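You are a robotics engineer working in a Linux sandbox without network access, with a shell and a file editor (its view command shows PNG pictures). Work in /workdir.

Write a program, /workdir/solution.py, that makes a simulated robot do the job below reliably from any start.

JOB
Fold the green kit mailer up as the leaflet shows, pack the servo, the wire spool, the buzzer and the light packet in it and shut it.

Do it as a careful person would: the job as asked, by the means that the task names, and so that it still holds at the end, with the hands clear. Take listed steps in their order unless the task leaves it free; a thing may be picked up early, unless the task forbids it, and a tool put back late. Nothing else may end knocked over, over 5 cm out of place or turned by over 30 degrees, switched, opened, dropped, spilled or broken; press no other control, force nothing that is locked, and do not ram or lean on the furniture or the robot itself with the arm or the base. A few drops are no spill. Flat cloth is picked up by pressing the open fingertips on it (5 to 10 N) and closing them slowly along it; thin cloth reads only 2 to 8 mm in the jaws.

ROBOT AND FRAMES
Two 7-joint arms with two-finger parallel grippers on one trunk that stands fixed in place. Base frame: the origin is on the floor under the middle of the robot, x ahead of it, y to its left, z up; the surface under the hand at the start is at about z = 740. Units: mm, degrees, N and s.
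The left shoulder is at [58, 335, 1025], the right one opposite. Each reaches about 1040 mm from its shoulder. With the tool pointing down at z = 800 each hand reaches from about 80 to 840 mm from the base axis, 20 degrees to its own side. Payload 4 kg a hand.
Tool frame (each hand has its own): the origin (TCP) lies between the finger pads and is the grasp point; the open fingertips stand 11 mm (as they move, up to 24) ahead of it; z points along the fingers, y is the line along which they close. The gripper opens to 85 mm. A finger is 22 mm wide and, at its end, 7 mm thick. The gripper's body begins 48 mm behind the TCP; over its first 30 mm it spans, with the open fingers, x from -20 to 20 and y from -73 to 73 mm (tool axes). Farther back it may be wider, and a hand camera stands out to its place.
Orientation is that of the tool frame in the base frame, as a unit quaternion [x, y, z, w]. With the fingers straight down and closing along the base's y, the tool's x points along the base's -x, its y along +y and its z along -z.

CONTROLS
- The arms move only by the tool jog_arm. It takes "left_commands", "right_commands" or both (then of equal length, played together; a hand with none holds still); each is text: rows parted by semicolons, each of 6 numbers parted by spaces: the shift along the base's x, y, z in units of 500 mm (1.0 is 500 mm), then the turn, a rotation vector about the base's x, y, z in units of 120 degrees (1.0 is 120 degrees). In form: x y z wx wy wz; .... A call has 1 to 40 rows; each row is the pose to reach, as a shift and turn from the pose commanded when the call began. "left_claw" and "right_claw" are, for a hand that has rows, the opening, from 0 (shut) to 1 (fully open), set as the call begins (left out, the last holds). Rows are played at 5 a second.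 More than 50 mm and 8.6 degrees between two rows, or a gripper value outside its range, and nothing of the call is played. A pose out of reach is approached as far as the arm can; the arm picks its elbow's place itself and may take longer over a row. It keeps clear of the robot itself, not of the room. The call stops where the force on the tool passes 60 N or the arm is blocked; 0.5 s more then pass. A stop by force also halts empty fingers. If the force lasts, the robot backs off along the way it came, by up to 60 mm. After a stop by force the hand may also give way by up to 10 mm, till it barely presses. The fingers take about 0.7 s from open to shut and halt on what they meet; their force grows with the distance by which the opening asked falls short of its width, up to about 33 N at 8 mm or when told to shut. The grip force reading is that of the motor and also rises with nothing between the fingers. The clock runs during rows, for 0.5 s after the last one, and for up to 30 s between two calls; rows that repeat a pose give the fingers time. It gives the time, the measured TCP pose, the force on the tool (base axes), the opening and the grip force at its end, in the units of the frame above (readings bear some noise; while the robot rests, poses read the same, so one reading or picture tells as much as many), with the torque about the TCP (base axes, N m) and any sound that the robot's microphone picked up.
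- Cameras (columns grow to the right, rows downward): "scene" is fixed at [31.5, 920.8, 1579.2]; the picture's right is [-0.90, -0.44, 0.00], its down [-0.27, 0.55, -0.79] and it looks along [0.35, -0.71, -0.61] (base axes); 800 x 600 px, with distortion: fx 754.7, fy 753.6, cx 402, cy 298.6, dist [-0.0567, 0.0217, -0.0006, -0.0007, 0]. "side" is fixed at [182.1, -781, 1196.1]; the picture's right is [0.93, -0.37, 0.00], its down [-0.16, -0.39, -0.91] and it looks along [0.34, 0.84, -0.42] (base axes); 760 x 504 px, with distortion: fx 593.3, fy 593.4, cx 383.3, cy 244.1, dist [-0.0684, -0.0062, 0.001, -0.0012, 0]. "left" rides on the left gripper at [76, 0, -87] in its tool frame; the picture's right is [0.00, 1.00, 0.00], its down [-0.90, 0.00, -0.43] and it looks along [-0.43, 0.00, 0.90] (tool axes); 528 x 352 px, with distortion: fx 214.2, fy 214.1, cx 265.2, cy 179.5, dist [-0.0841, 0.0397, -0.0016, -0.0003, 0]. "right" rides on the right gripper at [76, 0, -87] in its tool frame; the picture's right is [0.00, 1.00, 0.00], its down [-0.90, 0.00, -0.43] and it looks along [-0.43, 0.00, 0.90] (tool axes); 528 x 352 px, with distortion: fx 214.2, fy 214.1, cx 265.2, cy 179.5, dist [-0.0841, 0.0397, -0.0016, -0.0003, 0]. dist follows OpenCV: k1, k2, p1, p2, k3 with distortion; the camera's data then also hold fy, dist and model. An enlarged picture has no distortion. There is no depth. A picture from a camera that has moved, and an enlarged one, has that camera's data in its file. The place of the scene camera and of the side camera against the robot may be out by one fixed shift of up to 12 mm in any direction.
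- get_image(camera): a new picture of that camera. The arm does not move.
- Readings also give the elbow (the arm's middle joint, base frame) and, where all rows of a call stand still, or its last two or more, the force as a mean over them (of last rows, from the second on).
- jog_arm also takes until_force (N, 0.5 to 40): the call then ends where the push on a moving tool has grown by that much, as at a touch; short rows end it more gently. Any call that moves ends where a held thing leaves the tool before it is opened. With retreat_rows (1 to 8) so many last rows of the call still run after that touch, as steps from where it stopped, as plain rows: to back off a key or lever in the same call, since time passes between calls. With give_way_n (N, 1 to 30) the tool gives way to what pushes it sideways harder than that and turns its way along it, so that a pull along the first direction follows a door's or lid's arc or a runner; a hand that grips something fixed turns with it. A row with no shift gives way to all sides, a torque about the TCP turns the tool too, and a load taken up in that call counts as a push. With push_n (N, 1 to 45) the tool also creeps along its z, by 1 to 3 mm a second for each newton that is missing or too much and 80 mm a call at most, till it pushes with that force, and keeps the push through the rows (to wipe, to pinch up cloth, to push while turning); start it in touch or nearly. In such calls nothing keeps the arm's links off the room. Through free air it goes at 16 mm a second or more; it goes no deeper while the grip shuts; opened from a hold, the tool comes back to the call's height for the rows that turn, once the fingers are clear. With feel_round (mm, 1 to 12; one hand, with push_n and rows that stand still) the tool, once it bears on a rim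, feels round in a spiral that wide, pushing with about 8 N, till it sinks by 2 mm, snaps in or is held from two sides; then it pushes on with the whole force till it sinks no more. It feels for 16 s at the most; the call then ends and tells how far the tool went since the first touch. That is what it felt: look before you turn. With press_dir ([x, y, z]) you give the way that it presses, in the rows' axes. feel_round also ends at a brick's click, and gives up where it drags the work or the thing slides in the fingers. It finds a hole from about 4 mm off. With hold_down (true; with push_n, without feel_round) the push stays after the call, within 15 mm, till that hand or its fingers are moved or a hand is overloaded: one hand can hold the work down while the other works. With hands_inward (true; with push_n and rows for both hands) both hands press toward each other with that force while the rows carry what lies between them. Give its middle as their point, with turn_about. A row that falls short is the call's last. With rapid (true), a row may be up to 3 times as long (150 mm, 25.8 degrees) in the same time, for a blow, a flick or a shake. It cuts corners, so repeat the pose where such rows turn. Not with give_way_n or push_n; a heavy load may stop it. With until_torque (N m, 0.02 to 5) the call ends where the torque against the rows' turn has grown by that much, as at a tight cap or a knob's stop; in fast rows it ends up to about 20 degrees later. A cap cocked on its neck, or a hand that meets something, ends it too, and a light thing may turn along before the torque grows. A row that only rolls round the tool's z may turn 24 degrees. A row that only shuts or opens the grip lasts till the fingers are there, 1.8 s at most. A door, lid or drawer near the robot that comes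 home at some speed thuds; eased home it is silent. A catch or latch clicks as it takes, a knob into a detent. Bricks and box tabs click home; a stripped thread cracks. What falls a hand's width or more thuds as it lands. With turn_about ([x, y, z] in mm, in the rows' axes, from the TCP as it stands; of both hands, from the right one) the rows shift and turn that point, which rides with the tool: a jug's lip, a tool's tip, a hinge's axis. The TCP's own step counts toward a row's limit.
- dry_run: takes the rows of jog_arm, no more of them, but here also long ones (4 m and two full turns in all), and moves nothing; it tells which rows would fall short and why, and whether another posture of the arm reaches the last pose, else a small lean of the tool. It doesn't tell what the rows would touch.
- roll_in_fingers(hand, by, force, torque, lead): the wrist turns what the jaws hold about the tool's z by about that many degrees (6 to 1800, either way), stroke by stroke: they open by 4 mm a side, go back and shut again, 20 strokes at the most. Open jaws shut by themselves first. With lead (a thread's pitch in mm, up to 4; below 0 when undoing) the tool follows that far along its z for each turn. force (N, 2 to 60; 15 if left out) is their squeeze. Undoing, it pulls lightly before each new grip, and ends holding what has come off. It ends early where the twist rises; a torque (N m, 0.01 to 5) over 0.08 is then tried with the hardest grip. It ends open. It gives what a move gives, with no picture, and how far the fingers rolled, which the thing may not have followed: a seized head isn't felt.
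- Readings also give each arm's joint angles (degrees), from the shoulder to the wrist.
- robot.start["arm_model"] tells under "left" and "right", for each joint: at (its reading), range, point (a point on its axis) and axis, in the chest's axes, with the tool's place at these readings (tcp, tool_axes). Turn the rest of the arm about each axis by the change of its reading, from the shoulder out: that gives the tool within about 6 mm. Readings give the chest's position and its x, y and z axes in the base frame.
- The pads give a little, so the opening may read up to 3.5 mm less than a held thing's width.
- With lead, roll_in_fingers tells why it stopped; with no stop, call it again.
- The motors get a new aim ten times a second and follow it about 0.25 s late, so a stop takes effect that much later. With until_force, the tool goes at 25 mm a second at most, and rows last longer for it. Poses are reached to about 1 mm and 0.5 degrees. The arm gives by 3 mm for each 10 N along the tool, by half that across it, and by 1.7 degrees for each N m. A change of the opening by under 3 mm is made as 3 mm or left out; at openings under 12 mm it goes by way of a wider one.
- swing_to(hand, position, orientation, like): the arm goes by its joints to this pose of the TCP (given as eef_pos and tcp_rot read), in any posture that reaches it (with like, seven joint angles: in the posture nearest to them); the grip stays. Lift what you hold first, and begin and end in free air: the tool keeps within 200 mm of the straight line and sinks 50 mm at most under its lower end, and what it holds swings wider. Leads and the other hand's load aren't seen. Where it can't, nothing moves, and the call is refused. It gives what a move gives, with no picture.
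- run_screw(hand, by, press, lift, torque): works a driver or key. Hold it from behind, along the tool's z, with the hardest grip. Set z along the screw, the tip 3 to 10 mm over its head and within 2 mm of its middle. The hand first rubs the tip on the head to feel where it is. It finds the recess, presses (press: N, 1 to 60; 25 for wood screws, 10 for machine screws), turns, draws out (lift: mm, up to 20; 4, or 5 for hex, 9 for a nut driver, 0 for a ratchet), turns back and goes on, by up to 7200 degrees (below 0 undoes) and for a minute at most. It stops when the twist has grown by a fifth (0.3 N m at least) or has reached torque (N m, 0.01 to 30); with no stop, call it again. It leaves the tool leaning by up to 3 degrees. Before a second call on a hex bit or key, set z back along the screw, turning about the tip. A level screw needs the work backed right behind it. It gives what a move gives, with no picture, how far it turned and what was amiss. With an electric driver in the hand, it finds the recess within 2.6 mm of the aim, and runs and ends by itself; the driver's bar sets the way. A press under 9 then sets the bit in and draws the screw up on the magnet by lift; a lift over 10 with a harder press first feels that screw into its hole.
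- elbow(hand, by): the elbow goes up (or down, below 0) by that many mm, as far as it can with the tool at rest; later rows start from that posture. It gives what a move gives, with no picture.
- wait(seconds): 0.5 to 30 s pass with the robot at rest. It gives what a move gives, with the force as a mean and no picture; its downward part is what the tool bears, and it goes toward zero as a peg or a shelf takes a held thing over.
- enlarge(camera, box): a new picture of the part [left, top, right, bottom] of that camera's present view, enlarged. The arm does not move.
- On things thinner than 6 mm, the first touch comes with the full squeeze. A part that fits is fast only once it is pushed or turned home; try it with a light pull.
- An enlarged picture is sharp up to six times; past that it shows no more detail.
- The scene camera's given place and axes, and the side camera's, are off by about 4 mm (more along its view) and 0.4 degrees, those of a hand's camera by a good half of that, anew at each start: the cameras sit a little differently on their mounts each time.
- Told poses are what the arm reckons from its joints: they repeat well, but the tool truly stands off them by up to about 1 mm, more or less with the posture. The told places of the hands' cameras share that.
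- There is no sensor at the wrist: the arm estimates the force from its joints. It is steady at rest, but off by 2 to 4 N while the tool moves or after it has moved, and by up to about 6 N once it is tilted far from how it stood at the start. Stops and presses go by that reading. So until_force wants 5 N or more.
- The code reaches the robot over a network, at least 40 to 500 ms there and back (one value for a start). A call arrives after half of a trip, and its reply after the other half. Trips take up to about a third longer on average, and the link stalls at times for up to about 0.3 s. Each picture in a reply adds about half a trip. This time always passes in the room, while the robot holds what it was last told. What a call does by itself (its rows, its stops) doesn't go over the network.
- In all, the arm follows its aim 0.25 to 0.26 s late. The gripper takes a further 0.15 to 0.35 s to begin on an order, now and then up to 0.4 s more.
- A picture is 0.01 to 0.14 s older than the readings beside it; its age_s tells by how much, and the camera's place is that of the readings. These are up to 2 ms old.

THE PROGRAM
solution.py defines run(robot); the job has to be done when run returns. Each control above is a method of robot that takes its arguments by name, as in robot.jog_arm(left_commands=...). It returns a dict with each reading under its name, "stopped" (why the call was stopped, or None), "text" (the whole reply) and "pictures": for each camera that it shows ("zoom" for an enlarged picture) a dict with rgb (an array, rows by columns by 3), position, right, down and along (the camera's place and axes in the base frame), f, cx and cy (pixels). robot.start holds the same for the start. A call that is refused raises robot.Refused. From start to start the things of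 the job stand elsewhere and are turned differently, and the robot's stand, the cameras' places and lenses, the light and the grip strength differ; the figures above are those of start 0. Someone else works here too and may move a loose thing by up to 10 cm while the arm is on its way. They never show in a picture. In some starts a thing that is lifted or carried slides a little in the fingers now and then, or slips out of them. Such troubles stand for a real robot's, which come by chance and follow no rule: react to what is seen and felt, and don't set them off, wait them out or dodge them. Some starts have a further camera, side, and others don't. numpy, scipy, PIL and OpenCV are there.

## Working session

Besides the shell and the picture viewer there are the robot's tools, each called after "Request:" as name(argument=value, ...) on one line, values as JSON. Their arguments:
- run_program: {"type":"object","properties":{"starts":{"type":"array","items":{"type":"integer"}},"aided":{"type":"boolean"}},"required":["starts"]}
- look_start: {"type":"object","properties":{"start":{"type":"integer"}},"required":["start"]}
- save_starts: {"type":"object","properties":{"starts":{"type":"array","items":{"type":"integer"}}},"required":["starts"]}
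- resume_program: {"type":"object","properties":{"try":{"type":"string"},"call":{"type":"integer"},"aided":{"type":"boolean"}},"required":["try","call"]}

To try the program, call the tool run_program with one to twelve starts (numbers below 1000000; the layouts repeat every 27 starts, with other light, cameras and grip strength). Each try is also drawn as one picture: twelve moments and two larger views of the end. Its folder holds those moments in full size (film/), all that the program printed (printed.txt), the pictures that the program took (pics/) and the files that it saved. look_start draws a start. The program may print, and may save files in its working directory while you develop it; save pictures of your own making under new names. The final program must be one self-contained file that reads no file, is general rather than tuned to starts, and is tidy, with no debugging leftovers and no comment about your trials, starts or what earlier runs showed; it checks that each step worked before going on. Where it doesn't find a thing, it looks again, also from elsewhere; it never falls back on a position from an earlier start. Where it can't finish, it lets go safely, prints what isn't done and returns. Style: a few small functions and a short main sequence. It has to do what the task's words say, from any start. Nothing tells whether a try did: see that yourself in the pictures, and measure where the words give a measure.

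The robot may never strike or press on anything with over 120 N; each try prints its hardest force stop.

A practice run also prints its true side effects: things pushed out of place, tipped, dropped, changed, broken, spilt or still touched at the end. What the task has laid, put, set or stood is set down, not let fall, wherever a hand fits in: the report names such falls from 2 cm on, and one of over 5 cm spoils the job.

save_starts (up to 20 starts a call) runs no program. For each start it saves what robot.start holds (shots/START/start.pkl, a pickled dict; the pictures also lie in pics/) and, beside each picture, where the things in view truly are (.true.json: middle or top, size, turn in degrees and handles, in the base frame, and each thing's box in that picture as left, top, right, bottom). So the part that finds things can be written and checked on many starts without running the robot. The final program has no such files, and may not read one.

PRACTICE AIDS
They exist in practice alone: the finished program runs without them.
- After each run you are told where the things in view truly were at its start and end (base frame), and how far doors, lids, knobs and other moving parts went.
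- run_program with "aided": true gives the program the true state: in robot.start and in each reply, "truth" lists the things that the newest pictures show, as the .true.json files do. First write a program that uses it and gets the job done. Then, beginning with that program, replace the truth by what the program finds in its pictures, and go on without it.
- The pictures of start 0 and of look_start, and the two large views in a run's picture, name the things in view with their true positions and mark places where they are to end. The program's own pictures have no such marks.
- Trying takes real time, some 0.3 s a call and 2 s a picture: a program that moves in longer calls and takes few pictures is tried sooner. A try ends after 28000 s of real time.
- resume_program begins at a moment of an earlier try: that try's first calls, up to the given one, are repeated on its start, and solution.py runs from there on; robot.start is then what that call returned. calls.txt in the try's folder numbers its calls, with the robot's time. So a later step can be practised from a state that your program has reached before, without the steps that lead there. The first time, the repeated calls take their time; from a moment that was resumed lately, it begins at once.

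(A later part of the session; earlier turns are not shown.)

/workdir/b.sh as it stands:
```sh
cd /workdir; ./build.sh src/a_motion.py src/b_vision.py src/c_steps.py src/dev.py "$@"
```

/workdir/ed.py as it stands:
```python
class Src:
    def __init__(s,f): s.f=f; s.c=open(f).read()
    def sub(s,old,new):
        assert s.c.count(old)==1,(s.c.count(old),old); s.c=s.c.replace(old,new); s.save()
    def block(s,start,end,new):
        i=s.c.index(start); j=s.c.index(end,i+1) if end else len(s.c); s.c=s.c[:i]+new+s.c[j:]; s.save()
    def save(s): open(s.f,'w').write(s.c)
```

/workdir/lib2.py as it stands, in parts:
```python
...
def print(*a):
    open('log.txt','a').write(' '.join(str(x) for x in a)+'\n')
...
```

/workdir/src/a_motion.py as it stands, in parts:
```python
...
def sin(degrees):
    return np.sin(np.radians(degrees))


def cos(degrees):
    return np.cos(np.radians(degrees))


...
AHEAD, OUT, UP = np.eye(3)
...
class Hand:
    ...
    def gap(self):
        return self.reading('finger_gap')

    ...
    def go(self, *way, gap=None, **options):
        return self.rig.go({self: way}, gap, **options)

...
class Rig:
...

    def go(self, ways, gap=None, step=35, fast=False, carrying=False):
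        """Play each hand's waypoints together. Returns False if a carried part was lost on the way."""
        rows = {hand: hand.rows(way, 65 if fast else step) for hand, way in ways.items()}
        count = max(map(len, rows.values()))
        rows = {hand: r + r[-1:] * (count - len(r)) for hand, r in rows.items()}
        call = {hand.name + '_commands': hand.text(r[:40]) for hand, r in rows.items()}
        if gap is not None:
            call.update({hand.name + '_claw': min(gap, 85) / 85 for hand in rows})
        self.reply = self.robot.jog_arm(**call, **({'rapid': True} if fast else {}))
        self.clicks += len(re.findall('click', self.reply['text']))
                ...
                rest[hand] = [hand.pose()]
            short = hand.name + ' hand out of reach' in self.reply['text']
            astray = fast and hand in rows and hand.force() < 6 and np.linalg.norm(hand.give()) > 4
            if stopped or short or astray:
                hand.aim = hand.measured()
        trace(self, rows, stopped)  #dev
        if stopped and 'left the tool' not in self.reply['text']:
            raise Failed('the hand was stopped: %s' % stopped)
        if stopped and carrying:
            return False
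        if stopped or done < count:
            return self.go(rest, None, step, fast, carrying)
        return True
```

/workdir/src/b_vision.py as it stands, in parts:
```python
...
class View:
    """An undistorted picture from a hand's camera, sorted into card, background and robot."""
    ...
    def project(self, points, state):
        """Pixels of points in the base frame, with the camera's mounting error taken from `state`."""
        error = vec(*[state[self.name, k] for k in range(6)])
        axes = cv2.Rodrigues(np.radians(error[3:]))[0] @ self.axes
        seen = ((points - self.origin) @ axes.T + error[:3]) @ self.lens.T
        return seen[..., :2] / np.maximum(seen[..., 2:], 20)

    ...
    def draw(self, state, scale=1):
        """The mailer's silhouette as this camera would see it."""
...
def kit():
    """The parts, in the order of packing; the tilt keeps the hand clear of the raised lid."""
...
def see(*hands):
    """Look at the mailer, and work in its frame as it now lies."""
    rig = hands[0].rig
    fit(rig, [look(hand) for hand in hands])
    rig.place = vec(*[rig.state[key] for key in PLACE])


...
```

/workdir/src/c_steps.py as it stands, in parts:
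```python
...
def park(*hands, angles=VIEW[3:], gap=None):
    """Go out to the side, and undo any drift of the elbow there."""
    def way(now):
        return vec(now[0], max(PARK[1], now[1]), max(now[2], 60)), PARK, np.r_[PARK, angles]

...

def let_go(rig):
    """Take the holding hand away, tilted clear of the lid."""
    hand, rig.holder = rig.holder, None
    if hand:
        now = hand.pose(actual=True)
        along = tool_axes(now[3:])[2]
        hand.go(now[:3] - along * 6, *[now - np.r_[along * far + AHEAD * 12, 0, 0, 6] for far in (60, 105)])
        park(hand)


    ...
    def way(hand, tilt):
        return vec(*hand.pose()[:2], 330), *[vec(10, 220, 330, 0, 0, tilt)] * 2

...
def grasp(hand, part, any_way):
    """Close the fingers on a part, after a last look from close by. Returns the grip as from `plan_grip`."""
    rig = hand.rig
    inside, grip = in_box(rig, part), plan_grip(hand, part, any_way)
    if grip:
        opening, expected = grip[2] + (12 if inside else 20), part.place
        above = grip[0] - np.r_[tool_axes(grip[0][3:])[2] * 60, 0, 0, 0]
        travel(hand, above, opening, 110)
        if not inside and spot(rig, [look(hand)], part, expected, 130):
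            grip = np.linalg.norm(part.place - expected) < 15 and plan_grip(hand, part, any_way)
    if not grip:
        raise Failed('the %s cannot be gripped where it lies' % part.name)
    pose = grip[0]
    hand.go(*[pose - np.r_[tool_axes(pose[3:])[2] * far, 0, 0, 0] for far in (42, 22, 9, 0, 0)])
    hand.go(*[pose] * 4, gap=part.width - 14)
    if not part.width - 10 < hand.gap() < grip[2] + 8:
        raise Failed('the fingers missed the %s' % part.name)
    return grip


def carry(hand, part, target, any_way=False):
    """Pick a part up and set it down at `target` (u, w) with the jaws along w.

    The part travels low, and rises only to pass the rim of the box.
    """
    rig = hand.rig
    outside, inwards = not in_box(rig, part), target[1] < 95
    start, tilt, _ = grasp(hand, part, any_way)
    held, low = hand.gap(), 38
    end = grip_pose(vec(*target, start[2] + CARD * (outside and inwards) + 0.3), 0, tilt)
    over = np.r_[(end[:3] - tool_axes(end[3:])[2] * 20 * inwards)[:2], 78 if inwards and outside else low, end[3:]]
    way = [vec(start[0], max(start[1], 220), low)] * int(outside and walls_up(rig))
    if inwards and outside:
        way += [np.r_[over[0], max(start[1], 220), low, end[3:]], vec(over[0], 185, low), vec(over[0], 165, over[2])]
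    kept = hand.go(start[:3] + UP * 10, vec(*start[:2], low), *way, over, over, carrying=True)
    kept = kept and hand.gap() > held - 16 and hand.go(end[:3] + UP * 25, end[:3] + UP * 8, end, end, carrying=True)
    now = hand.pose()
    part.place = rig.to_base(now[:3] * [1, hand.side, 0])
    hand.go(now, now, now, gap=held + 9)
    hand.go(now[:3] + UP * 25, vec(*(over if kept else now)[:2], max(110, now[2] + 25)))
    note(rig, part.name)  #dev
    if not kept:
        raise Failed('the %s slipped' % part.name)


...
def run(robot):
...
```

```bash
cd /workdir && python3 - <<'E'
from ed import Src
s=Src('src/a_motion.py')
s.sub('''fast=False, carrying=False):
        """Play each hand's waypoints together. Returns False if a carried part was lost on the way."""''','''fast=False, carrying=-1):
        """Play each hand's waypoints together. Returns False once the jaws read less than `carrying`."""''')
s.sub('''        if stopped and carrying:
            return False
''','''        if min(hand.gap() for hand in rows) < carrying:
            return False
''')
s.sub("carrying=-1","carrying=-np.inf")
s=Src('src/c_steps.py')
s.sub("gap=part.width - 14)","gap=part.width - 18)")
s.sub("    held, low = hand.gap(), 38\n","    low, least = 38, part.width - 10\n")
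s.sub('''over, over, carrying=True)
    kept = kept and hand.gap() > held - 16 and hand.go(end[:3] + UP * 25, end[:3] + UP * 8, end, end, carrying=True)
''','''over, over, carrying=least)
    kept = kept and hand.go(end[:3] + UP * 25, end[:3] + UP * 8, end, end, carrying=least)
''')
s.sub("gap=held + 9)","gap=hand.gap() + 9)")
s.sub('''        let_go(rig)
        see(hand)
        park(other''','''        let_go(rig)
        see(*rig.hands)
        park(other''')
E
cat > fake2.py <<'E'
import sys,os,numpy as np,cv2,json,glob
from fake import Fake,R
os.system('rm -rf /tmp/fk; mkdir /tmp/fk'); os.chdir('/tmp/fk'); sys.path.insert(0,'/workdir'); import solution as S
class F(Fake):
    def __init__(s,n):
        super().__init__(n); s.T={t['name']:t for t in s.start['truth']}; s.st['truth']=[]; s.held={}; s.first=True
        s.P={p.name:[np.array(s.T[p.name]['centre'][:2]),s.T[p.name]['yaw'],p] for p in S.kit()}
    def jog_arm(s,**k):
        super().jog_arm(**k)
        for h in ('left','right'):
            Rm=R.from_quat(s.st[h+'_tcp_rot']); tip=s.st[h+'_eef_pos']+Rm.apply([0,0,20])
            if h+'_claw' in k:
                s.held.pop(h,None)
                for n,(c,y,p) in s.P.items():
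                    if np.linalg.norm(c-tip[:2])<12 and tip[2]<760 and k[h+'_claw']*85<p.length: s.held[h]=n; s.st[h+'_finger_gap']=p.length
            if h in s.held:
                y=Rm.apply([0,1,0]); s.P[s.held[h]][:2]=tip[:2],np.degrees(np.arctan2(y[1],y[0]))
        return dict(s.st)
    def get_image(s,camera):
        rig=RIG[0]; Rm=R.from_quat(s.st[camera+'_tcp_rot']); p=dict(s.start['pictures'][camera],dist=np.zeros(5))
        p.update(position=s.st[camera+'_eef_pos']+Rm.apply([76,0,-87]),right=Rm.apply([0,1,0]),down=Rm.apply([-.9027,0,-.4303]),along=Rm.apply([-.4303,0,.9027]),rgb=np.full((352,528,3),170,'u1'))
        v=S.View(rig,camera,p); st={**rig.state,**dict.fromkeys(S.MOUNTS,0)}
        if not s.slid(): b=s.T['green kit mailer']; st.update(x=b['centre'][0],y=b['centre'][1],yaw=b['yaw']+90)
        im=np.full((352*4,528*4,3),170,'u1'); im[v.draw(st,4)]=(40,90,55)
        for n,(c,yaw,q) in s.P.items():
            y,x=np.mgrid[-40:40:.25,-40:40:.25]; m=q.pattern(x,y); X=np.c_[x[m]*S.cos(yaw)-y[m]*S.sin(yaw)+c[0],x[m]*S.sin(yaw)+y[m]*S.cos(yaw)+c[1],x[m]*0+740+q.height]
            u=((v.project(X,st)+.5)*4).astype(int); u=u[(u>0).all(1)&(u<[2110,1406]).all(1)]
            for d in (0,1):
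              for e in (0,1): im[u[:,1]+d,u[:,0]+e]={'servo':(40,70,165),'wire spool':(200,35,30),'buzzer':(35,35,35),'light packet':(200,165,40)}[n]
        p['rgb']=cv2.resize(im,(528,352),interpolation=cv2.INTER_AREA); s.calls+=1
        return dict(s.st,pictures={camera:p})
    def slid(s): return RIG[0].state['y']==0 and s.calls>6 or getattr(s,'sl',0)
RIG=[]; b=S.begin
S.begin=lambda rig:(RIG.append(rig),b(rig))
sl=S.slide
def slide(rig,*a): f.sl=1; return sl(rig,*a)
S.slide=slide
f=F(int(sys.argv[1])); S.run(f); print(f.st['time_s'],f.calls)
E
./b.sh; time python3 fake2.py 24; grep -E "^[SVP]|TROUB|CHECK" /tmp/fk/log.txt | cut -c1-90 | awk '/^S/||/!/||/^P/' | head -70
```

```text
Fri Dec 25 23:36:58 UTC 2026
The mailer is folded, packed and shut.
735.7999999999997 349
S 0 call 0 find the mailer and the parts
P 4 s004 ser 0.97 (415 287 96)
P 4 s004 wir 1.00 (531 265 0)
P 4 s004 buz 0.92 (611 -195 0)
P 4 s004 lig 1.00 (488 -267 117)
S 4 call 6 move the servo aside
P 6 s005 ser 0.93 (416 286 99)
P 8 s006 ser 0.89 (416 286 99)
P 20 s007 ser 0.92 (503 355 90)
S 20 call 18 move the wire spool aside
P 22 s008 wir 1.00 (531 265 0)
P 24 s009 wir 0.99 (531 265 0)
P 36 s010 wir 1.00 (622 355 0)
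S 36 call 30 move the buzzer aside
P 38 s011 buz 0.96 (609 -196 0)
P 40 s012 buz 0.94 (610 -196 0)
P 52 s013 buz 0.96 (625 -355 0)
S 52 call 42 move the light packet aside
P 55 s014 lig 0.98 (488 -267 117)
P 57 s015 lig 0.96 (488 -266 117)
P 69 s016 lig 0.98 (503 -395 90)
S 69 call 54 square the blank
S 79 call 63 measure the blank
S 97 call 79 raise the front wall
S 141 call 98 raise the back wall
S 229 call 129 centre the mailer
S 242 call 138 fold the right ears in
S 282 call 155 fold the left ears in
S 333 call 176 raise the left side
S 357 call 188 raise the right side
S 405 call 210 roll the right side in
S 431 call 227 roll the left side in
S 481 call 254 pack the servo
P 495 s056 ser 0.94 (503 355 90)
P 497 s057 ser 0.79 (503 355 90)
P 514 s058 ser 0.91 (476 -30 90)
S 519 call 273 pack the wire spool
P 521 s060 wir 1.00 (622 355 0)
P 524 s061 wir 0.99 (622 355 0)
P 541 s062 wir 0.99 (475 31 0)
S 546 call 288 pack the buzzer
P 548 s064 buz 0.96 (625 -355 0)
P 550 s065 buz 0.92 (626 -355 0)
P 568 s066 buz 0.97 (426 40 0)
S 572 call 303 pack the light packet
P 575 s068 lig 0.98 (503 -395 90)
P 577 s069 lig 0.96 (503 -395 90)
P 594 s070 lig 0.99 (425 -26 90)
S 598 call 318 bend the left wing
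S 631 call 337 bend the right wing
S 663 call 356 bend the tuck flap
S 688 call 370 shut the lid
real	0m33.350s
user	0m33.311s
sys	0m0.496s
```

```bash
cd /workdir; ls; wc -l src/*.py solution.py; cat b.sh; cat tl.sh lg.sh
```

```text
b.sh
build.sh
cams7.py
ed.py
exp.py
fake.py
fake2.py
gshape.py
items.py
jl.py
last.sh
lg.sh
lib0.py
lib1.py
lib2.py
m2.py
mont.py
old
ortho.py
pics
runs
shots
solution.py
src
start0
steps.py
steps_a.py
steps_b.py
t1.py
t2.py
t3.py
t4.py
t5.py
t6.py
t_truth.py
tl.sh
vlib.py
   228 src/a_motion.py
    55 src/aided.py
   327 src/b_vision.py
   735 src/c_steps.py
    71 src/dev.py
  1361 solution.py
  2777 total
cd /workdir; ./build.sh src/a_motion.py src/b_vision.py src/c_steps.py src/dev.py "$@"
# tl.sh RUNDIR pattern [width]: T and ! lines (or lines matching pattern)
grep -E "${2:-^[T!]}" /workdir/runs/$1/log.txt | sed 's/ j\[[^]]*\]//g; s/\.0\b//g; s/\[ */[/g; s/  */ /g; s/\. / /g; s/\.\]/]/g' | cut -c1-${3:-170}
# lg.sh RUN t0 t1 [width] [j]: compact log lines in a time range
grep -E "^[.!T]" /workdir/runs/$1/log.txt | awk -v a=$2 -v b=$3 '$2>=a && $2<=b' | sed 's/\.0\b//g; s/\[ */[/g; s/  */ /g; s/\. / /g; s/\.\]/]/g; s/, approached as far as the arm can//; s/(1 is at the shoulder)//g; s/the commanded pose is now the measured one//; s/ser([^)]*); //; s/wir([^)]*); //; s/buz([^)]*); //; s/lig([^)]*); //' | if [ -z "$5" ]; then sed 's/ j\[[^]]*\]//g'; else cat; fi | cut -c1-${4:-140}
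```

```bash
cd /workdir; cat src/a_motion.py
```

```text
"""Fold the green kit mailer, pack the four parts and shut it.

Lengths are mm, angles degrees. The box frame has its origin on the table under the middle of the
mailer's floor, u towards the lid, v to the left and z up. Each hand works in its own mirror image
of that frame (w points to the hand's own side), so one routine serves both sides of the box.
"""
import re

import cv2
import numpy as np
from scipy.spatial.transform import Rotation

TABLE = 740.0
TIP = 24.0          # shut fingertips, ahead of the TCP
WRIST = 333.0       # middle of the wrist, behind them
SHOULDER = np.array([58.0, 335.0, 1025.0])
CARD = 2.7          # thickness of the card
HINGE = 56.5        # front and back creases, from the middle of the floor
WALL = 63.5         # height of a wall
LID = 109.0         # depth of the lid
DOWN = Rotation.from_quat([0, 1, 0, 0])
ELBOW_OUT = [-20, 30, -50, 85, 24, 75, 146]     # posture that leaves the wrist room to turn inwards


class Failed(Exception):
    """A step could not be completed."""


def vec(*values):
    return np.array(values, float)


def sin(degrees):
    return np.sin(np.radians(degrees))


def cos(degrees):
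    return np.cos(np.radians(degrees))


def about(axis, degrees):
    return Rotation.from_euler(axis, degrees, degrees=True)


AHEAD, OUT, UP = np.eye(3)
BENCH = vec(450, 0, 0)      # where both hands reach all round the box


# ---------------------------------------------------------------- moving the hands

def tool_axes(angles):
    """Tool x, y and z in a hand's frame for (yaw, lean to its own side, tilt away from the robot)."""
    yaw, lean, tilt = angles
    return (about('zyx', [yaw, tilt, -lean]) * DOWN).as_matrix().T


def shortening(gap):
    """How far the fingertips draw back as the jaws open."""
    return 13 * (gap / 85) ** 2.3


def pad_at(point, angles, gap, side):
    """Hand pose that puts the inner tip edge of the finger on `side` at `point`."""
    _, y, z = tool_axes(angles)
    return np.r_[point - np.sign(y @ side) * y * gap / 2 + z * shortening(gap), angles]


def finger_balls(gap):
    """Balls that cover the fingers, each as (x, y, distance behind the shut tips, radius)."""
    def blend(back, near, far):
        return np.interp(back, (20, 86), (near, far))

    return [(0, side * blend(back, gap / 2 + 3, gap / 6 + 42), back + blend(back, shortening(gap), 0), blend(back, 15, 26))
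            for side in (-1, 1) for back in range(12, 90, 8)]


WRIST_BALLS = [(80, 0, 111, 30), *[(0, 0, back, 50) for back in range(140, 380, 25)]]


class Hand:
    """One arm. Its pose is (u, w, z, yaw, lean, tilt) of the shut fingertips."""

    def __init__(self, rig, name):
        self.rig, self.name = rig, name
        self.side = 1 if name == 'left' else -1
        self.yaw = 0.0
        self.aim = self.measured()

    def reading(self, key):
        return self.rig.reply[self.name + '_' + key]

    def measured(self):
        return vec(*self.reading('eef_pos')), Rotation.from_quat(self.reading('tcp_rot'))

    def to_base(self, pose):
        turn = about('zyx', [self.side * pose[3], pose[5], -self.side * pose[4]])
        turn = self.rig.turn * turn * DOWN
        return self.rig.to_base(pose[:3] * [1, self.side, 1]) - turn.apply([0, 0, TIP]), turn

    def pose(self, actual=False):
        place, turn = self.measured() if actual else self.aim
        tip = self.rig.to_box(place + turn.apply([0, 0, TIP])) * [1, self.side, 1]
        yaw, tilt, lean = (self.rig.turn.inv() * turn * DOWN.inv()).as_euler('zyx', degrees=True)
        yaw = self.yaw + (self.side * yaw - self.yaw + 180) % 360 - 180
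        return np.r_[tip, yaw, -self.side * lean, tilt]

    def give(self):
        """How far the arm is pushed off its aim."""
        return (self.pose(actual=True) - self.pose())[:3]

    def force(self):
        return np.linalg.norm(self.reading('force'))

    def gap(self):
        return self.reading('finger_gap')

    def reaches(self, pose):
        """Whether the wrist is at a comfortable distance from the shoulder in this pose."""
        wrist = self.rig.to_base((pose[:3] - tool_axes(pose[3:])[2] * WRIST) * [1, self.side, 1])
        return 285 < np.linalg.norm(wrist - SHOULDER * [1, self.side, 1]) < 705

    def rows(self, way, step):
        """Cut waypoints into rows; a short waypoint keeps the angles that it leaves out."""
        rows, last = [], self.pose()
        for point in way:
            point = np.r_[point, last[len(point):]]
            change = point - last
            count = max(np.linalg.norm(change[:3]) / step, np.abs(change[3:]).sum() / 8.3, 1)
            count = int(np.ceil(count - 1e-6))
            rows += [last + change * k / count for k in range(1, count + 1)]
            last = point
        return rows

    def text(self, rows):
        place, turn = self.aim
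        steps = [np.r_[(p - place) / 500, (t * turn.inv()).as_rotvec(degrees=True) / 120]
                 for p, t in map(self.to_base, rows)]
        return ';'.join(' '.join('%.5f' % x for x in row) for row in steps)

    def swing(self, like, to=None):
        """Take the posture nearest to these joint angles, with the tool where it is or at `to`."""
        place, turn = to or self.aim
        try:
            self.rig.reply = self.rig.robot.swing_to(
                hand=self.name, position=list(place), orientation=list(turn.as_quat()), like=like)
        except self.rig.robot.Refused:
            return
        self.aim = self.measured()
        trace(self.rig, [self], None)  #dev

    def go(self, *way, gap=None, **options):
        return self.rig.go({self: way}, gap, **options)

    def angle(self, panel):
        """The fold of a panel on this hand's side of the mailer."""
        return self.rig.state[self.name + '_' + panel]

    def expect(self, loose=True, **angles):
        self.rig.expect(loose, **{self.name + '_' + panel: angle for panel, angle in angles.items()})


class Rig:
    """The robot, and what is known of the mailer."""

    def __init__(self, robot):
        self.robot, self.reply = robot, robot.start
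        self.place = BENCH                  # x, y and yaw of the frame that the hands work in
        self.state = {**dict.fromkeys([*PANELS, *MOUNTS], 0.0), **dict(zip(PLACE, BENCH))}
        self.loose = set()                  # creases whose angle has to be read from the pictures
        self.parts, self.overview = kit(), []
        self.holder, self.clicks = None, 0
        self.hands = self.left, self.right = Hand(self, 'left'), Hand(self, 'right')

    @property
    def turn(self):
        return about('z', self.place[2])

    def to_base(self, point):
        return self.turn.apply(point) + [*self.place[:2], TABLE]

    def to_box(self, point):
        return self.turn.inv().apply(np.subtract(point, [*self.place[:2], TABLE]))

    def other(self, hand):
        return self.right if hand is self.left else self.left

    def expect(self, loose=True, **angles):
        """Note the angles at which creases should now rest."""
        self.state.update(angles)
        self.loose = self.loose | set(angles) if loose else self.loose - set(angles)

    def wait(self, seconds):
        self.reply = self.robot.wait(seconds=seconds)

    def go(self, ways, gap=None, step=35, fast=False, carrying=-np.inf):
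        """Play each hand's waypoints together. Returns False once the jaws read less than `carrying`."""
        rows = {hand: hand.rows(way, 65 if fast else step) for hand, way in ways.items()}
        count = max(map(len, rows.values()))
        rows = {hand: r + r[-1:] * (count - len(r)) for hand, r in rows.items()}
        call = {hand.name + '_commands': hand.text(r[:40]) for hand, r in rows.items()}
        if gap is not None:
            call.update({hand.name + '_claw': min(gap, 85) / 85 for hand in rows})
        self.reply = self.robot.jog_arm(**call, **({'rapid': True} if fast else {}))
        self.clicks += len(re.findall('click', self.reply['text']))
        stopped, done = self.reply['stopped'], min(count, 40)
        if stopped:
            found = re.search(r'stopped in row (\d+)', self.reply['text'])
            done = int(found[1]) if found else done
        rest = {hand: r[min(done, count - 1):] for hand, r in rows.items()}
        for hand in self.hands:
            if hand in rows:
                hand.aim, hand.yaw = hand.to_base(rows[hand][done - 1]), rows[hand][done - 1][3]
            elif stopped:       # a stop slackens the hand that holds the box, too
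                rest[hand] = [hand.pose()]
            short = hand.name + ' hand out of reach' in self.reply['text']
            astray = fast and hand in rows and hand.force() < 6 and np.linalg.norm(hand.give()) > 4
            if stopped or short or astray:
                hand.aim = hand.measured()
        trace(self, rows, stopped)  #dev
        if stopped and 'left the tool' not in self.reply['text']:
            raise Failed('the hand was stopped: %s' % stopped)
        if min(hand.gap() for hand in rows) < carrying:
            return False
        if stopped or done < count:
            return self.go(rest, None, step, fast, carrying)
        return True
```

```bash
cd /workdir; cat src/b_vision.py
```

```text
# ---------------------------------------------------------------- the mailer's shape

def cut_panels():
    """Each panel's parent, the middle of its crease, and its outline (u, v) in the flat blank."""
    def mirrored(*half):
        return [*half, *[(u, -v) for u, v in half[::-1]]]

    def across(*half):
        return [(u, v) for v, u in mirrored(*half)]

    ear = [(60, 95), (60, 143.5), (64, 147), (101.5, 147), (115.5, 122), (118, 95)]
    wing = [(123, 87), (124, 97), (135.5, 115.5), (154, 131), (168.5, 140), (204, 140), (222.5, 87)]
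    panels = {
        'floor': (None, (1, 0), mirrored((-HINGE, 98.3), (HINGE, 98.3))),
        'front': ('floor', (-HINGE, 0), mirrored((-HINGE, 95), (-120, 95), (-120, 11), (-114, 9), (-109.5, 3))),
        'back': ('floor', (HINGE, 0), mirrored((HINGE, 95), (119.5, 95))),
        'lid': ('back', (119.5, 0), mirrored((119.5, 87), (229.2, 87))),
        'flap': ('lid', (229.2, 0), mirrored((229.2, 82), (263, 82), (274.5, 79), (282.5, 71), (285.3, 59.5))),
    }
    for name, side in ('left_', 1), ('right_', -1):
        for part, parent, crease, outline in (
                ('front_ear', 'front', 95, [(-u, v) for u, v in ear]),
                ('back_ear', 'back', 95, ear),
                ('wing', 'lid', 87, wing),
                ('outer_wall', 'floor', 98.3, across((98.3, 58), (161.3, 58))),
                ('wall_top', name + 'outer_wall', 161.3, across((161.3, 54), (168.2, 54))),
                ('inner_wall', name + 'wall_top', 168.2, across((168.2, 54), (228.5, 50.5)))):
            panels[name + part] = parent, (0, side * crease), [(u, side * v) for u, v in outline]
    return panels


PANELS = cut_panels()
PLACE = 'x', 'y', 'yaw'
MOUNTS = [(name, k) for name in ('left', 'right') for k in range(6)]     # shift and turn of each hand's camera


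def folded(state):
    """The turn and shift that take each panel from the flat blank to its place in the base frame."""
    def rotation(axis, degrees):
        return cv2.Rodrigues(axis * np.radians(degrees))[0]

    frames = {'floor': (rotation(UP, state['yaw']), vec(state['x'], state['y'], TABLE))}
    for name, (parent, (u, v), _) in PANELS.items():
        if parent:
            crease, bend = vec(u, v, CARD / 2), rotation(np.sign(vec(v, -u, 0)), state[name])
            turn, shift = frames[parent]
            frames[name] = turn @ bend, shift + turn @ (crease - bend @ crease)
    return frames


def corners(state):
    """Each panel's outline in the base frame, on its outer and on its inner face."""
    return {name: np.array([[(u, v, z) for u, v in PANELS[name][2]] for z in (0, CARD)]) @ turn.T + shift
            for name, (turn, shift) in folded(state).items()}


# ---------------------------------------------------------------- pictures

class View:
    """An undistorted picture from a hand's camera, sorted into card, background and robot."""

    def __init__(self, rig, name, picture):
        self.name, self.origin = name, vec(*picture['position'])
        self.axes = np.array([picture['right'], picture['down'], picture['along']])
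        self.lens = np.array([[picture['f'], 0, picture['cx']], [0, picture['fy'], picture['cy']], [0, 0, 1]])
        self.rgb = cv2.undistort(picture['rgb'], self.lens, vec(*picture['dist'])).astype(np.float32)
        red, green, blue = self.channels = cv2.GaussianBlur(self.rgb, (0, 0), 0.7).transpose(2, 0, 1)
        self.white = np.percentile(green, 80)
        self.robot = self.covered(rig) & (np.ptp(self.channels, axis=0) < 0.15 * self.white)
        self.robot |= cv2.dilate(np.pad(self.rgb[1:-1, 1:-1].max(2) == 0, 1, constant_values=1) * 1.0, None) > 0
        self.card = (green > 1.2 * np.maximum(red, blue) + 3) & ~self.robot
        self.ground = ~self.card & ~self.robot & (blue > 0.3 * self.white) & (blue > 0.55 * red)

    def project(self, points, state):
        """Pixels of points in the base frame, with the camera's mounting error taken from `state`."""
        error = vec(*[state[self.name, k] for k in range(6)])
        axes = cv2.Rodrigues(np.radians(error[3:]))[0] @ self.axes
        seen = ((points - self.origin) @ axes.T + error[:3]) @ self.lens.T
        return seen[..., :2] / np.maximum(seen[..., 2:], 20)

    def covered(self, rig):
        """Where the fingers and the other arm may show."""
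        mask = np.zeros(self.rgb.shape[:2], np.uint8)
        for hand in rig.hands:
            place, turn = hand.measured()
            for x, y, back, radius in finger_balls(hand.gap()) + WRIST_BALLS * (hand.name != self.name):
                centre = place + turn.apply([x, y, TIP - back])
                depth = (centre - self.origin) @ self.axes[2]
                if depth > radius * 1.5:
                    pixel = self.project(centre, rig.state).astype(int)
                    cv2.circle(mask, pixel.tolist(), int(self.lens[0, 0] * radius / depth) + 3, 1, -1)
        return mask > 0

    def draw(self, state, scale=1):
        """The mailer's silhouette as this camera would see it."""
        mask = np.zeros([int(size * scale) for size in self.card.shape], np.uint8)
        for faces in corners(state).values():
            faces = ((self.project(faces, state) + 0.5) * scale - 0.5) * 16
            rims = np.stack([*faces, *np.roll(faces[::-1], 1, 1)], 1) if scale > 1 else []
            for polygon in (*faces, *rims):
                cv2.fillPoly(mask, [polygon.round().astype(np.int32)], 1, shift=4)
        return mask > 0

    def agreement(self, state):
        """Pixels of the silhouette that show card, less those that show background."""
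        mask = self.draw(state)
        return np.count_nonzero(mask & self.card) - np.count_nonzero(mask & self.ground)

    def edges(self, state, reach):
        """Match the silhouette's edge to the picture's, within `reach` pixels.

        Returns which of the `edge_points` were matched, their outward normals, the pixels found, and how many
        points were in sight.
        """
        ends = self.project(edge_points(state), state)
        pixels, normals = ends[:, 0], (ends[:, 1] - ends[:, 0]) @ [[0, 1], [-1, 0]]
        normals /= np.linalg.norm(normals, axis=1, keepdims=True) + 1e-9
        mask = self.draw(state, 4)
        normals[sample(mask, (pixels + normals + 0.5) * 4 - 0.5) > 0.5] *= -1
        beyond = sample(mask, (pixels[:, None] + normals[:, None] * vec(0.4, 1.5, 3, -1)[:, None] + 0.5) * 4 - 0.5)
        which = np.flatnonzero((beyond[:, :3].max(1) < 0.5) & (beyond[:, 3] > 0.5)
                               & (sample(self.robot, pixels + normals * 2) < 0.5))
        if not len(which):
            return which, normals[which], pixels[which], 0
        pixels, normals, steps = pixels[which], normals[which], np.arange(-reach, reach + 0.1, 0.25)

        def profile(image, shift):
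            return sample(image, pixels[:, None] + normals[:, None] * (steps + shift)[:, None])

        blue = self.rgb[..., 2]
        rise = (profile(blue, 1) + profile(blue, 0.5) - profile(blue, -0.5) - profile(blue, -1)) / self.white
        rise *= (np.maximum(profile(self.card, -2), profile(self.card, -4)) > 0.5) & (profile(self.ground, 2) > 0.5)
        best = np.argmax(rise * (1 - 0.3 * abs(steps) / reach * (reach > 3)), 1)
        good = (rise[np.arange(len(best)), best] > 0.12) & (abs(steps[best]) < reach)
        return which[good], normals[good], (pixels + normals * steps[best, None])[good], len(which)

    def plan(self, image, state, centre, radius, z):
        """`image` as seen from above on the level z, one pixel a millimetre; x grows with the column."""
        grid = np.dstack(np.meshgrid(*[np.arange(-half, half + 1) for half in np.broadcast_to(radius, 2)])) + centre[:2]
        return sample(image, self.project(np.dstack([grid, np.full(grid.shape[:2], TABLE + z)]), state))


def sample(image, pixels):
    grid = pixels.astype(np.float32).reshape(len(pixels), -1, 2)
    values = cv2.remap(image.astype(np.float32), grid, None, cv2.INTER_LINEAR, borderMode=cv2.BORDER_REPLICATE)
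    return values.reshape(pixels.shape[:-1] + image.shape[2:])


def flat_edge_points():
    points = {}
    for name, (_, _, outline) in PANELS.items():
        points[name] = np.array([
            [np.r_[a + (b - a) * part, z] for part in (middle, middle + 0.01)]
            for a, b in zip(np.array(outline), np.roll(outline, 1, 0)) for z in (0, CARD)
            for count in [np.ceil(np.linalg.norm(b - a) / 6)] for middle in (np.arange(count) + 0.5) / count])
    return points


EDGES = flat_edge_points()


def edge_points(state):
    """Points all along the panels' edges in the base frame, each with a neighbour that gives the edge's way."""
    return np.concatenate([EDGES[name] @ turn.T + shift for name, (turn, shift) in folded(state).items()])


# ---------------------------------------------------------------- fitting the mailer to pictures

def search(views, state, keys, steps):
    """Coarse fit: vary one number at a time for the best cover of the green in the views."""
    start = state
    for step in steps:
        for key in keys:
            def merit(trial):
                return sum(view.agreement(trial) for view in views) - 1.5 * abs(trial[key] - start[key])

            state = max(({**state, key: state[key] + k * step} for k in range(-4, 5)), key=merit)
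    return state


def refine(views, state, spread):
    """Fine fit of the numbers named in `spread`, each expected within that much of its present value.

    Returns the new state, and the share of its outline that the views bear out.
    """
    keys, prior = list(spread), 1 / vec(*spread.values()) ** 2
    start = vec(*[state[key] for key in keys])
    values = start.copy()
    for reach in 12, 8, 6, 4, 3, 2, 2:
        state = {**state, **dict(zip(keys, values))}
        matches = [view.edges(state, reach) for view in views]

        def misses(trial):
            points = edge_points(trial)[:, 0]
            return np.concatenate([((view.project(points[which], trial) - found) * normals).sum(1)
                                   for view, (which, normals, found, _) in zip(views, matches)])

        miss = misses(state)
        slopes = np.array([(misses({**state, key: state[key] + 0.05}) - miss) / 0.05 for key in keys])
        change = np.zeros(len(keys))
        for _ in range(5):
            weighted = slopes / (1 + ((miss + change @ slopes) / (reach / 4)) ** 2)
            change = np.linalg.solve(weighted @ slopes.T + np.diag(prior), prior * (start - values) - weighted @ miss)
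        values += change
    return {**state, **dict(zip(keys, values))}, np.sum(abs(miss) < 1.2) / max(60, sum(m[3] for m in matches))


# ---------------------------------------------------------------- finding the parts

class Part:
    """A thing to pack. It is gripped across its length and ends at `target` (u, v) with that length along v.

    colour(r, g, b) is high on it; pattern(x, y) tells where its top has that colour, `sides` how much its sides have.
    """

    def __init__(self, name, size, target, tilt, colour, pattern, sides):
        self.name, self.target, self.tilt = name, target, tilt
        self.colour, self.pattern, self.sides = colour, pattern, sides
        self.length, self.width, self.height = size
        self.round = self.length == self.width
        self.place, self.yaw = None, 0


def servo_pattern(x, y):
    body, ears = (abs(x) < 20) & (abs(y + 3.5) < 18), (abs(x) < 27) & (abs(y - 5.5) < 1.5)
    return (body | ears) & ~((abs(x) < 15) & (abs(y + 10.5) < 8))


def blackness(r, g, b):
    return -np.minimum(0.8, np.maximum(np.max([r, g, b], 0), 1.5 * g / (np.maximum(r, b) + 0.01) - 1.5))


def kit():
    """The parts, in the order of packing; the tilt keeps the hand clear of the raised lid."""
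    return [
        Part('servo', (54, 43, 19), (27, -31), -17, lambda r, g, b: b - np.maximum(r, g), servo_pattern, 0.8),
        Part('wire spool', (48, 48, 20), (26, 29), -17, lambda r, g, b: np.maximum(0, r - g - abs(g - b)),
             lambda x, y: np.hypot(x, y) < 22.5, 0.1),
        Part('buzzer', (42, 42, 17), (-25, 37), -4, blackness, lambda x, y: np.hypot(x, y) < 21, 1),
        Part('light packet', (70, 45, 18), (-25, -27), -4, lambda r, g, b: np.minimum(r, g) - b,
             lambda x, y: (abs(x) < 35) & (abs(y) < 22.5), 0.7),
    ]


def hull(points, size):
    return cv2.fillPoly(np.zeros(size, np.float32), [cv2.convexHull(points.round().astype(np.int32))], 1)


def match(part, patch, slant):
    """Best likeness (0 to 1) of the part to a patch in which its foot shows shifted by `slant`, with offset and yaw."""
    y, x = np.mgrid[-48:49, -48:49]
    best = 0, vec(0, 0), 0
    for yaw in range(0, 1 if part.round else 360, 3):
        top = part.pattern(x * cos(yaw) + y * sin(yaw), y * cos(yaw) - x * sin(yaw))
        points = np.argwhere(top)[:, ::-1]
        whole = hull(np.r_[points, points + slant], top.shape)
        model = cv2.GaussianBlur(top + part.sides * (whole - hull(points, top.shape)), (0, 0), 1.5)
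        window = cv2.dilate(whole, np.ones((13, 13)))
        likeness = 2 * cv2.matchTemplate(patch, model, cv2.TM_CCORR)
        likeness /= (model ** 2).sum() + cv2.matchTemplate(patch ** 2, window, cv2.TM_CCORR)
        _, peak, _, at = cv2.minMaxLoc(likeness)
        if peak > best[0]:
            best = peak, vec(*at) - len(likeness) // 2, yaw
    return best


def sightings(view, state, part, centre, radius):
    """Patches of the part's colour and shape round `centre`, each as (likeness, place, yaw of its length)."""
    colour, z = part.colour(*view.channels / view.white), part.height
    colour[view.robot] = np.median(colour)
    above = view.plan(colour, state, centre, radius, z)
    disc = cv2.getStructuringElement(cv2.MORPH_ELLIPSE, (11, 11))      # closes the lettering
    blobs = cv2.GaussianBlur(above, (0, 0), 10) - cv2.GaussianBlur(above, (0, 0), 30)
    for spot in np.argwhere((blobs > 0.06) & (blobs == cv2.dilate(blobs, np.ones((41, 41)))))[:, ::-1]:
        middle = spot + centre[:2] - radius
        patch = cv2.morphologyEx(view.plan(colour, state, middle, 66, z), cv2.MORPH_CLOSE, disc)
        low, high = np.median(patch), np.percentile(patch[46:-46, 46:-46], 75)
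        if high - low > 0.15:
            slant = (view.origin[:2] - middle) * part.height / (view.origin[2] - TABLE)
            likeness, offset, yaw = match(part, np.clip((patch - low) / (high - low), 0, 1).astype(np.float32), slant)
            yield likeness, vec(*(middle + offset), TABLE), yaw


# ---------------------------------------------------------------- looking

def look(hand):
    rig = hand.rig
    reply = rig.robot.get_image(camera=hand.name)
    keep(rig, hand.name, reply)  #dev
    return View(rig, hand.name, reply['pictures'][hand.name])


def fit(rig, views):
    """Bring the mailer's place and folds into line with the views."""
    loose = [panel for panel in PANELS if panel in rig.loose]
    spread = {'x': 8, 'y': 8, 'yaw': 3, **dict.fromkeys(loose, 4)}

    def searched(state, keys, steps):
        return refine(views, search(views, state, keys, steps), spread)

    best = refine(views, rig.state, spread)
    best = max(best, searched(best[0], loose, (20, 8, 4)), key=lambda found: found[1])
    for turn in 0, -30, 30:
        if best[1] < 0.6:
            moved, _ = searched({**rig.state, 'yaw': rig.state['yaw'] + turn}, PLACE, (24, 12, 6, 3))
            best = max(best, searched(moved, loose, (20, 8, 4)), key=lambda found: found[1])
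    compare(rig, *best)  #dev
    if best[1] < 0.4:
        raise Failed('the mailer is not seen')
    rig.state = best[0]


def see(*hands):
    """Look at the mailer, and work in its frame as it now lies."""
    rig = hands[0].rig
    fit(rig, [look(hand) for hand in hands])
    rig.place = vec(*[rig.state[key] for key in PLACE])


def spot(rig, views, part, centre, radius, least=0.9):
    """Look for a part within `radius` of `centre`. Returns whether it was seen."""
    found = [seen for view in views for seen in sightings(view, rig.state, part, centre, radius)]
    likeness, place, yaw = max(found, key=lambda seen: seen[0], default=(0, None, None))
    compare_part(part, likeness, place, yaw)  #dev
    if likeness > least:
        part.place, part.yaw = place, yaw
    return likeness > least
```

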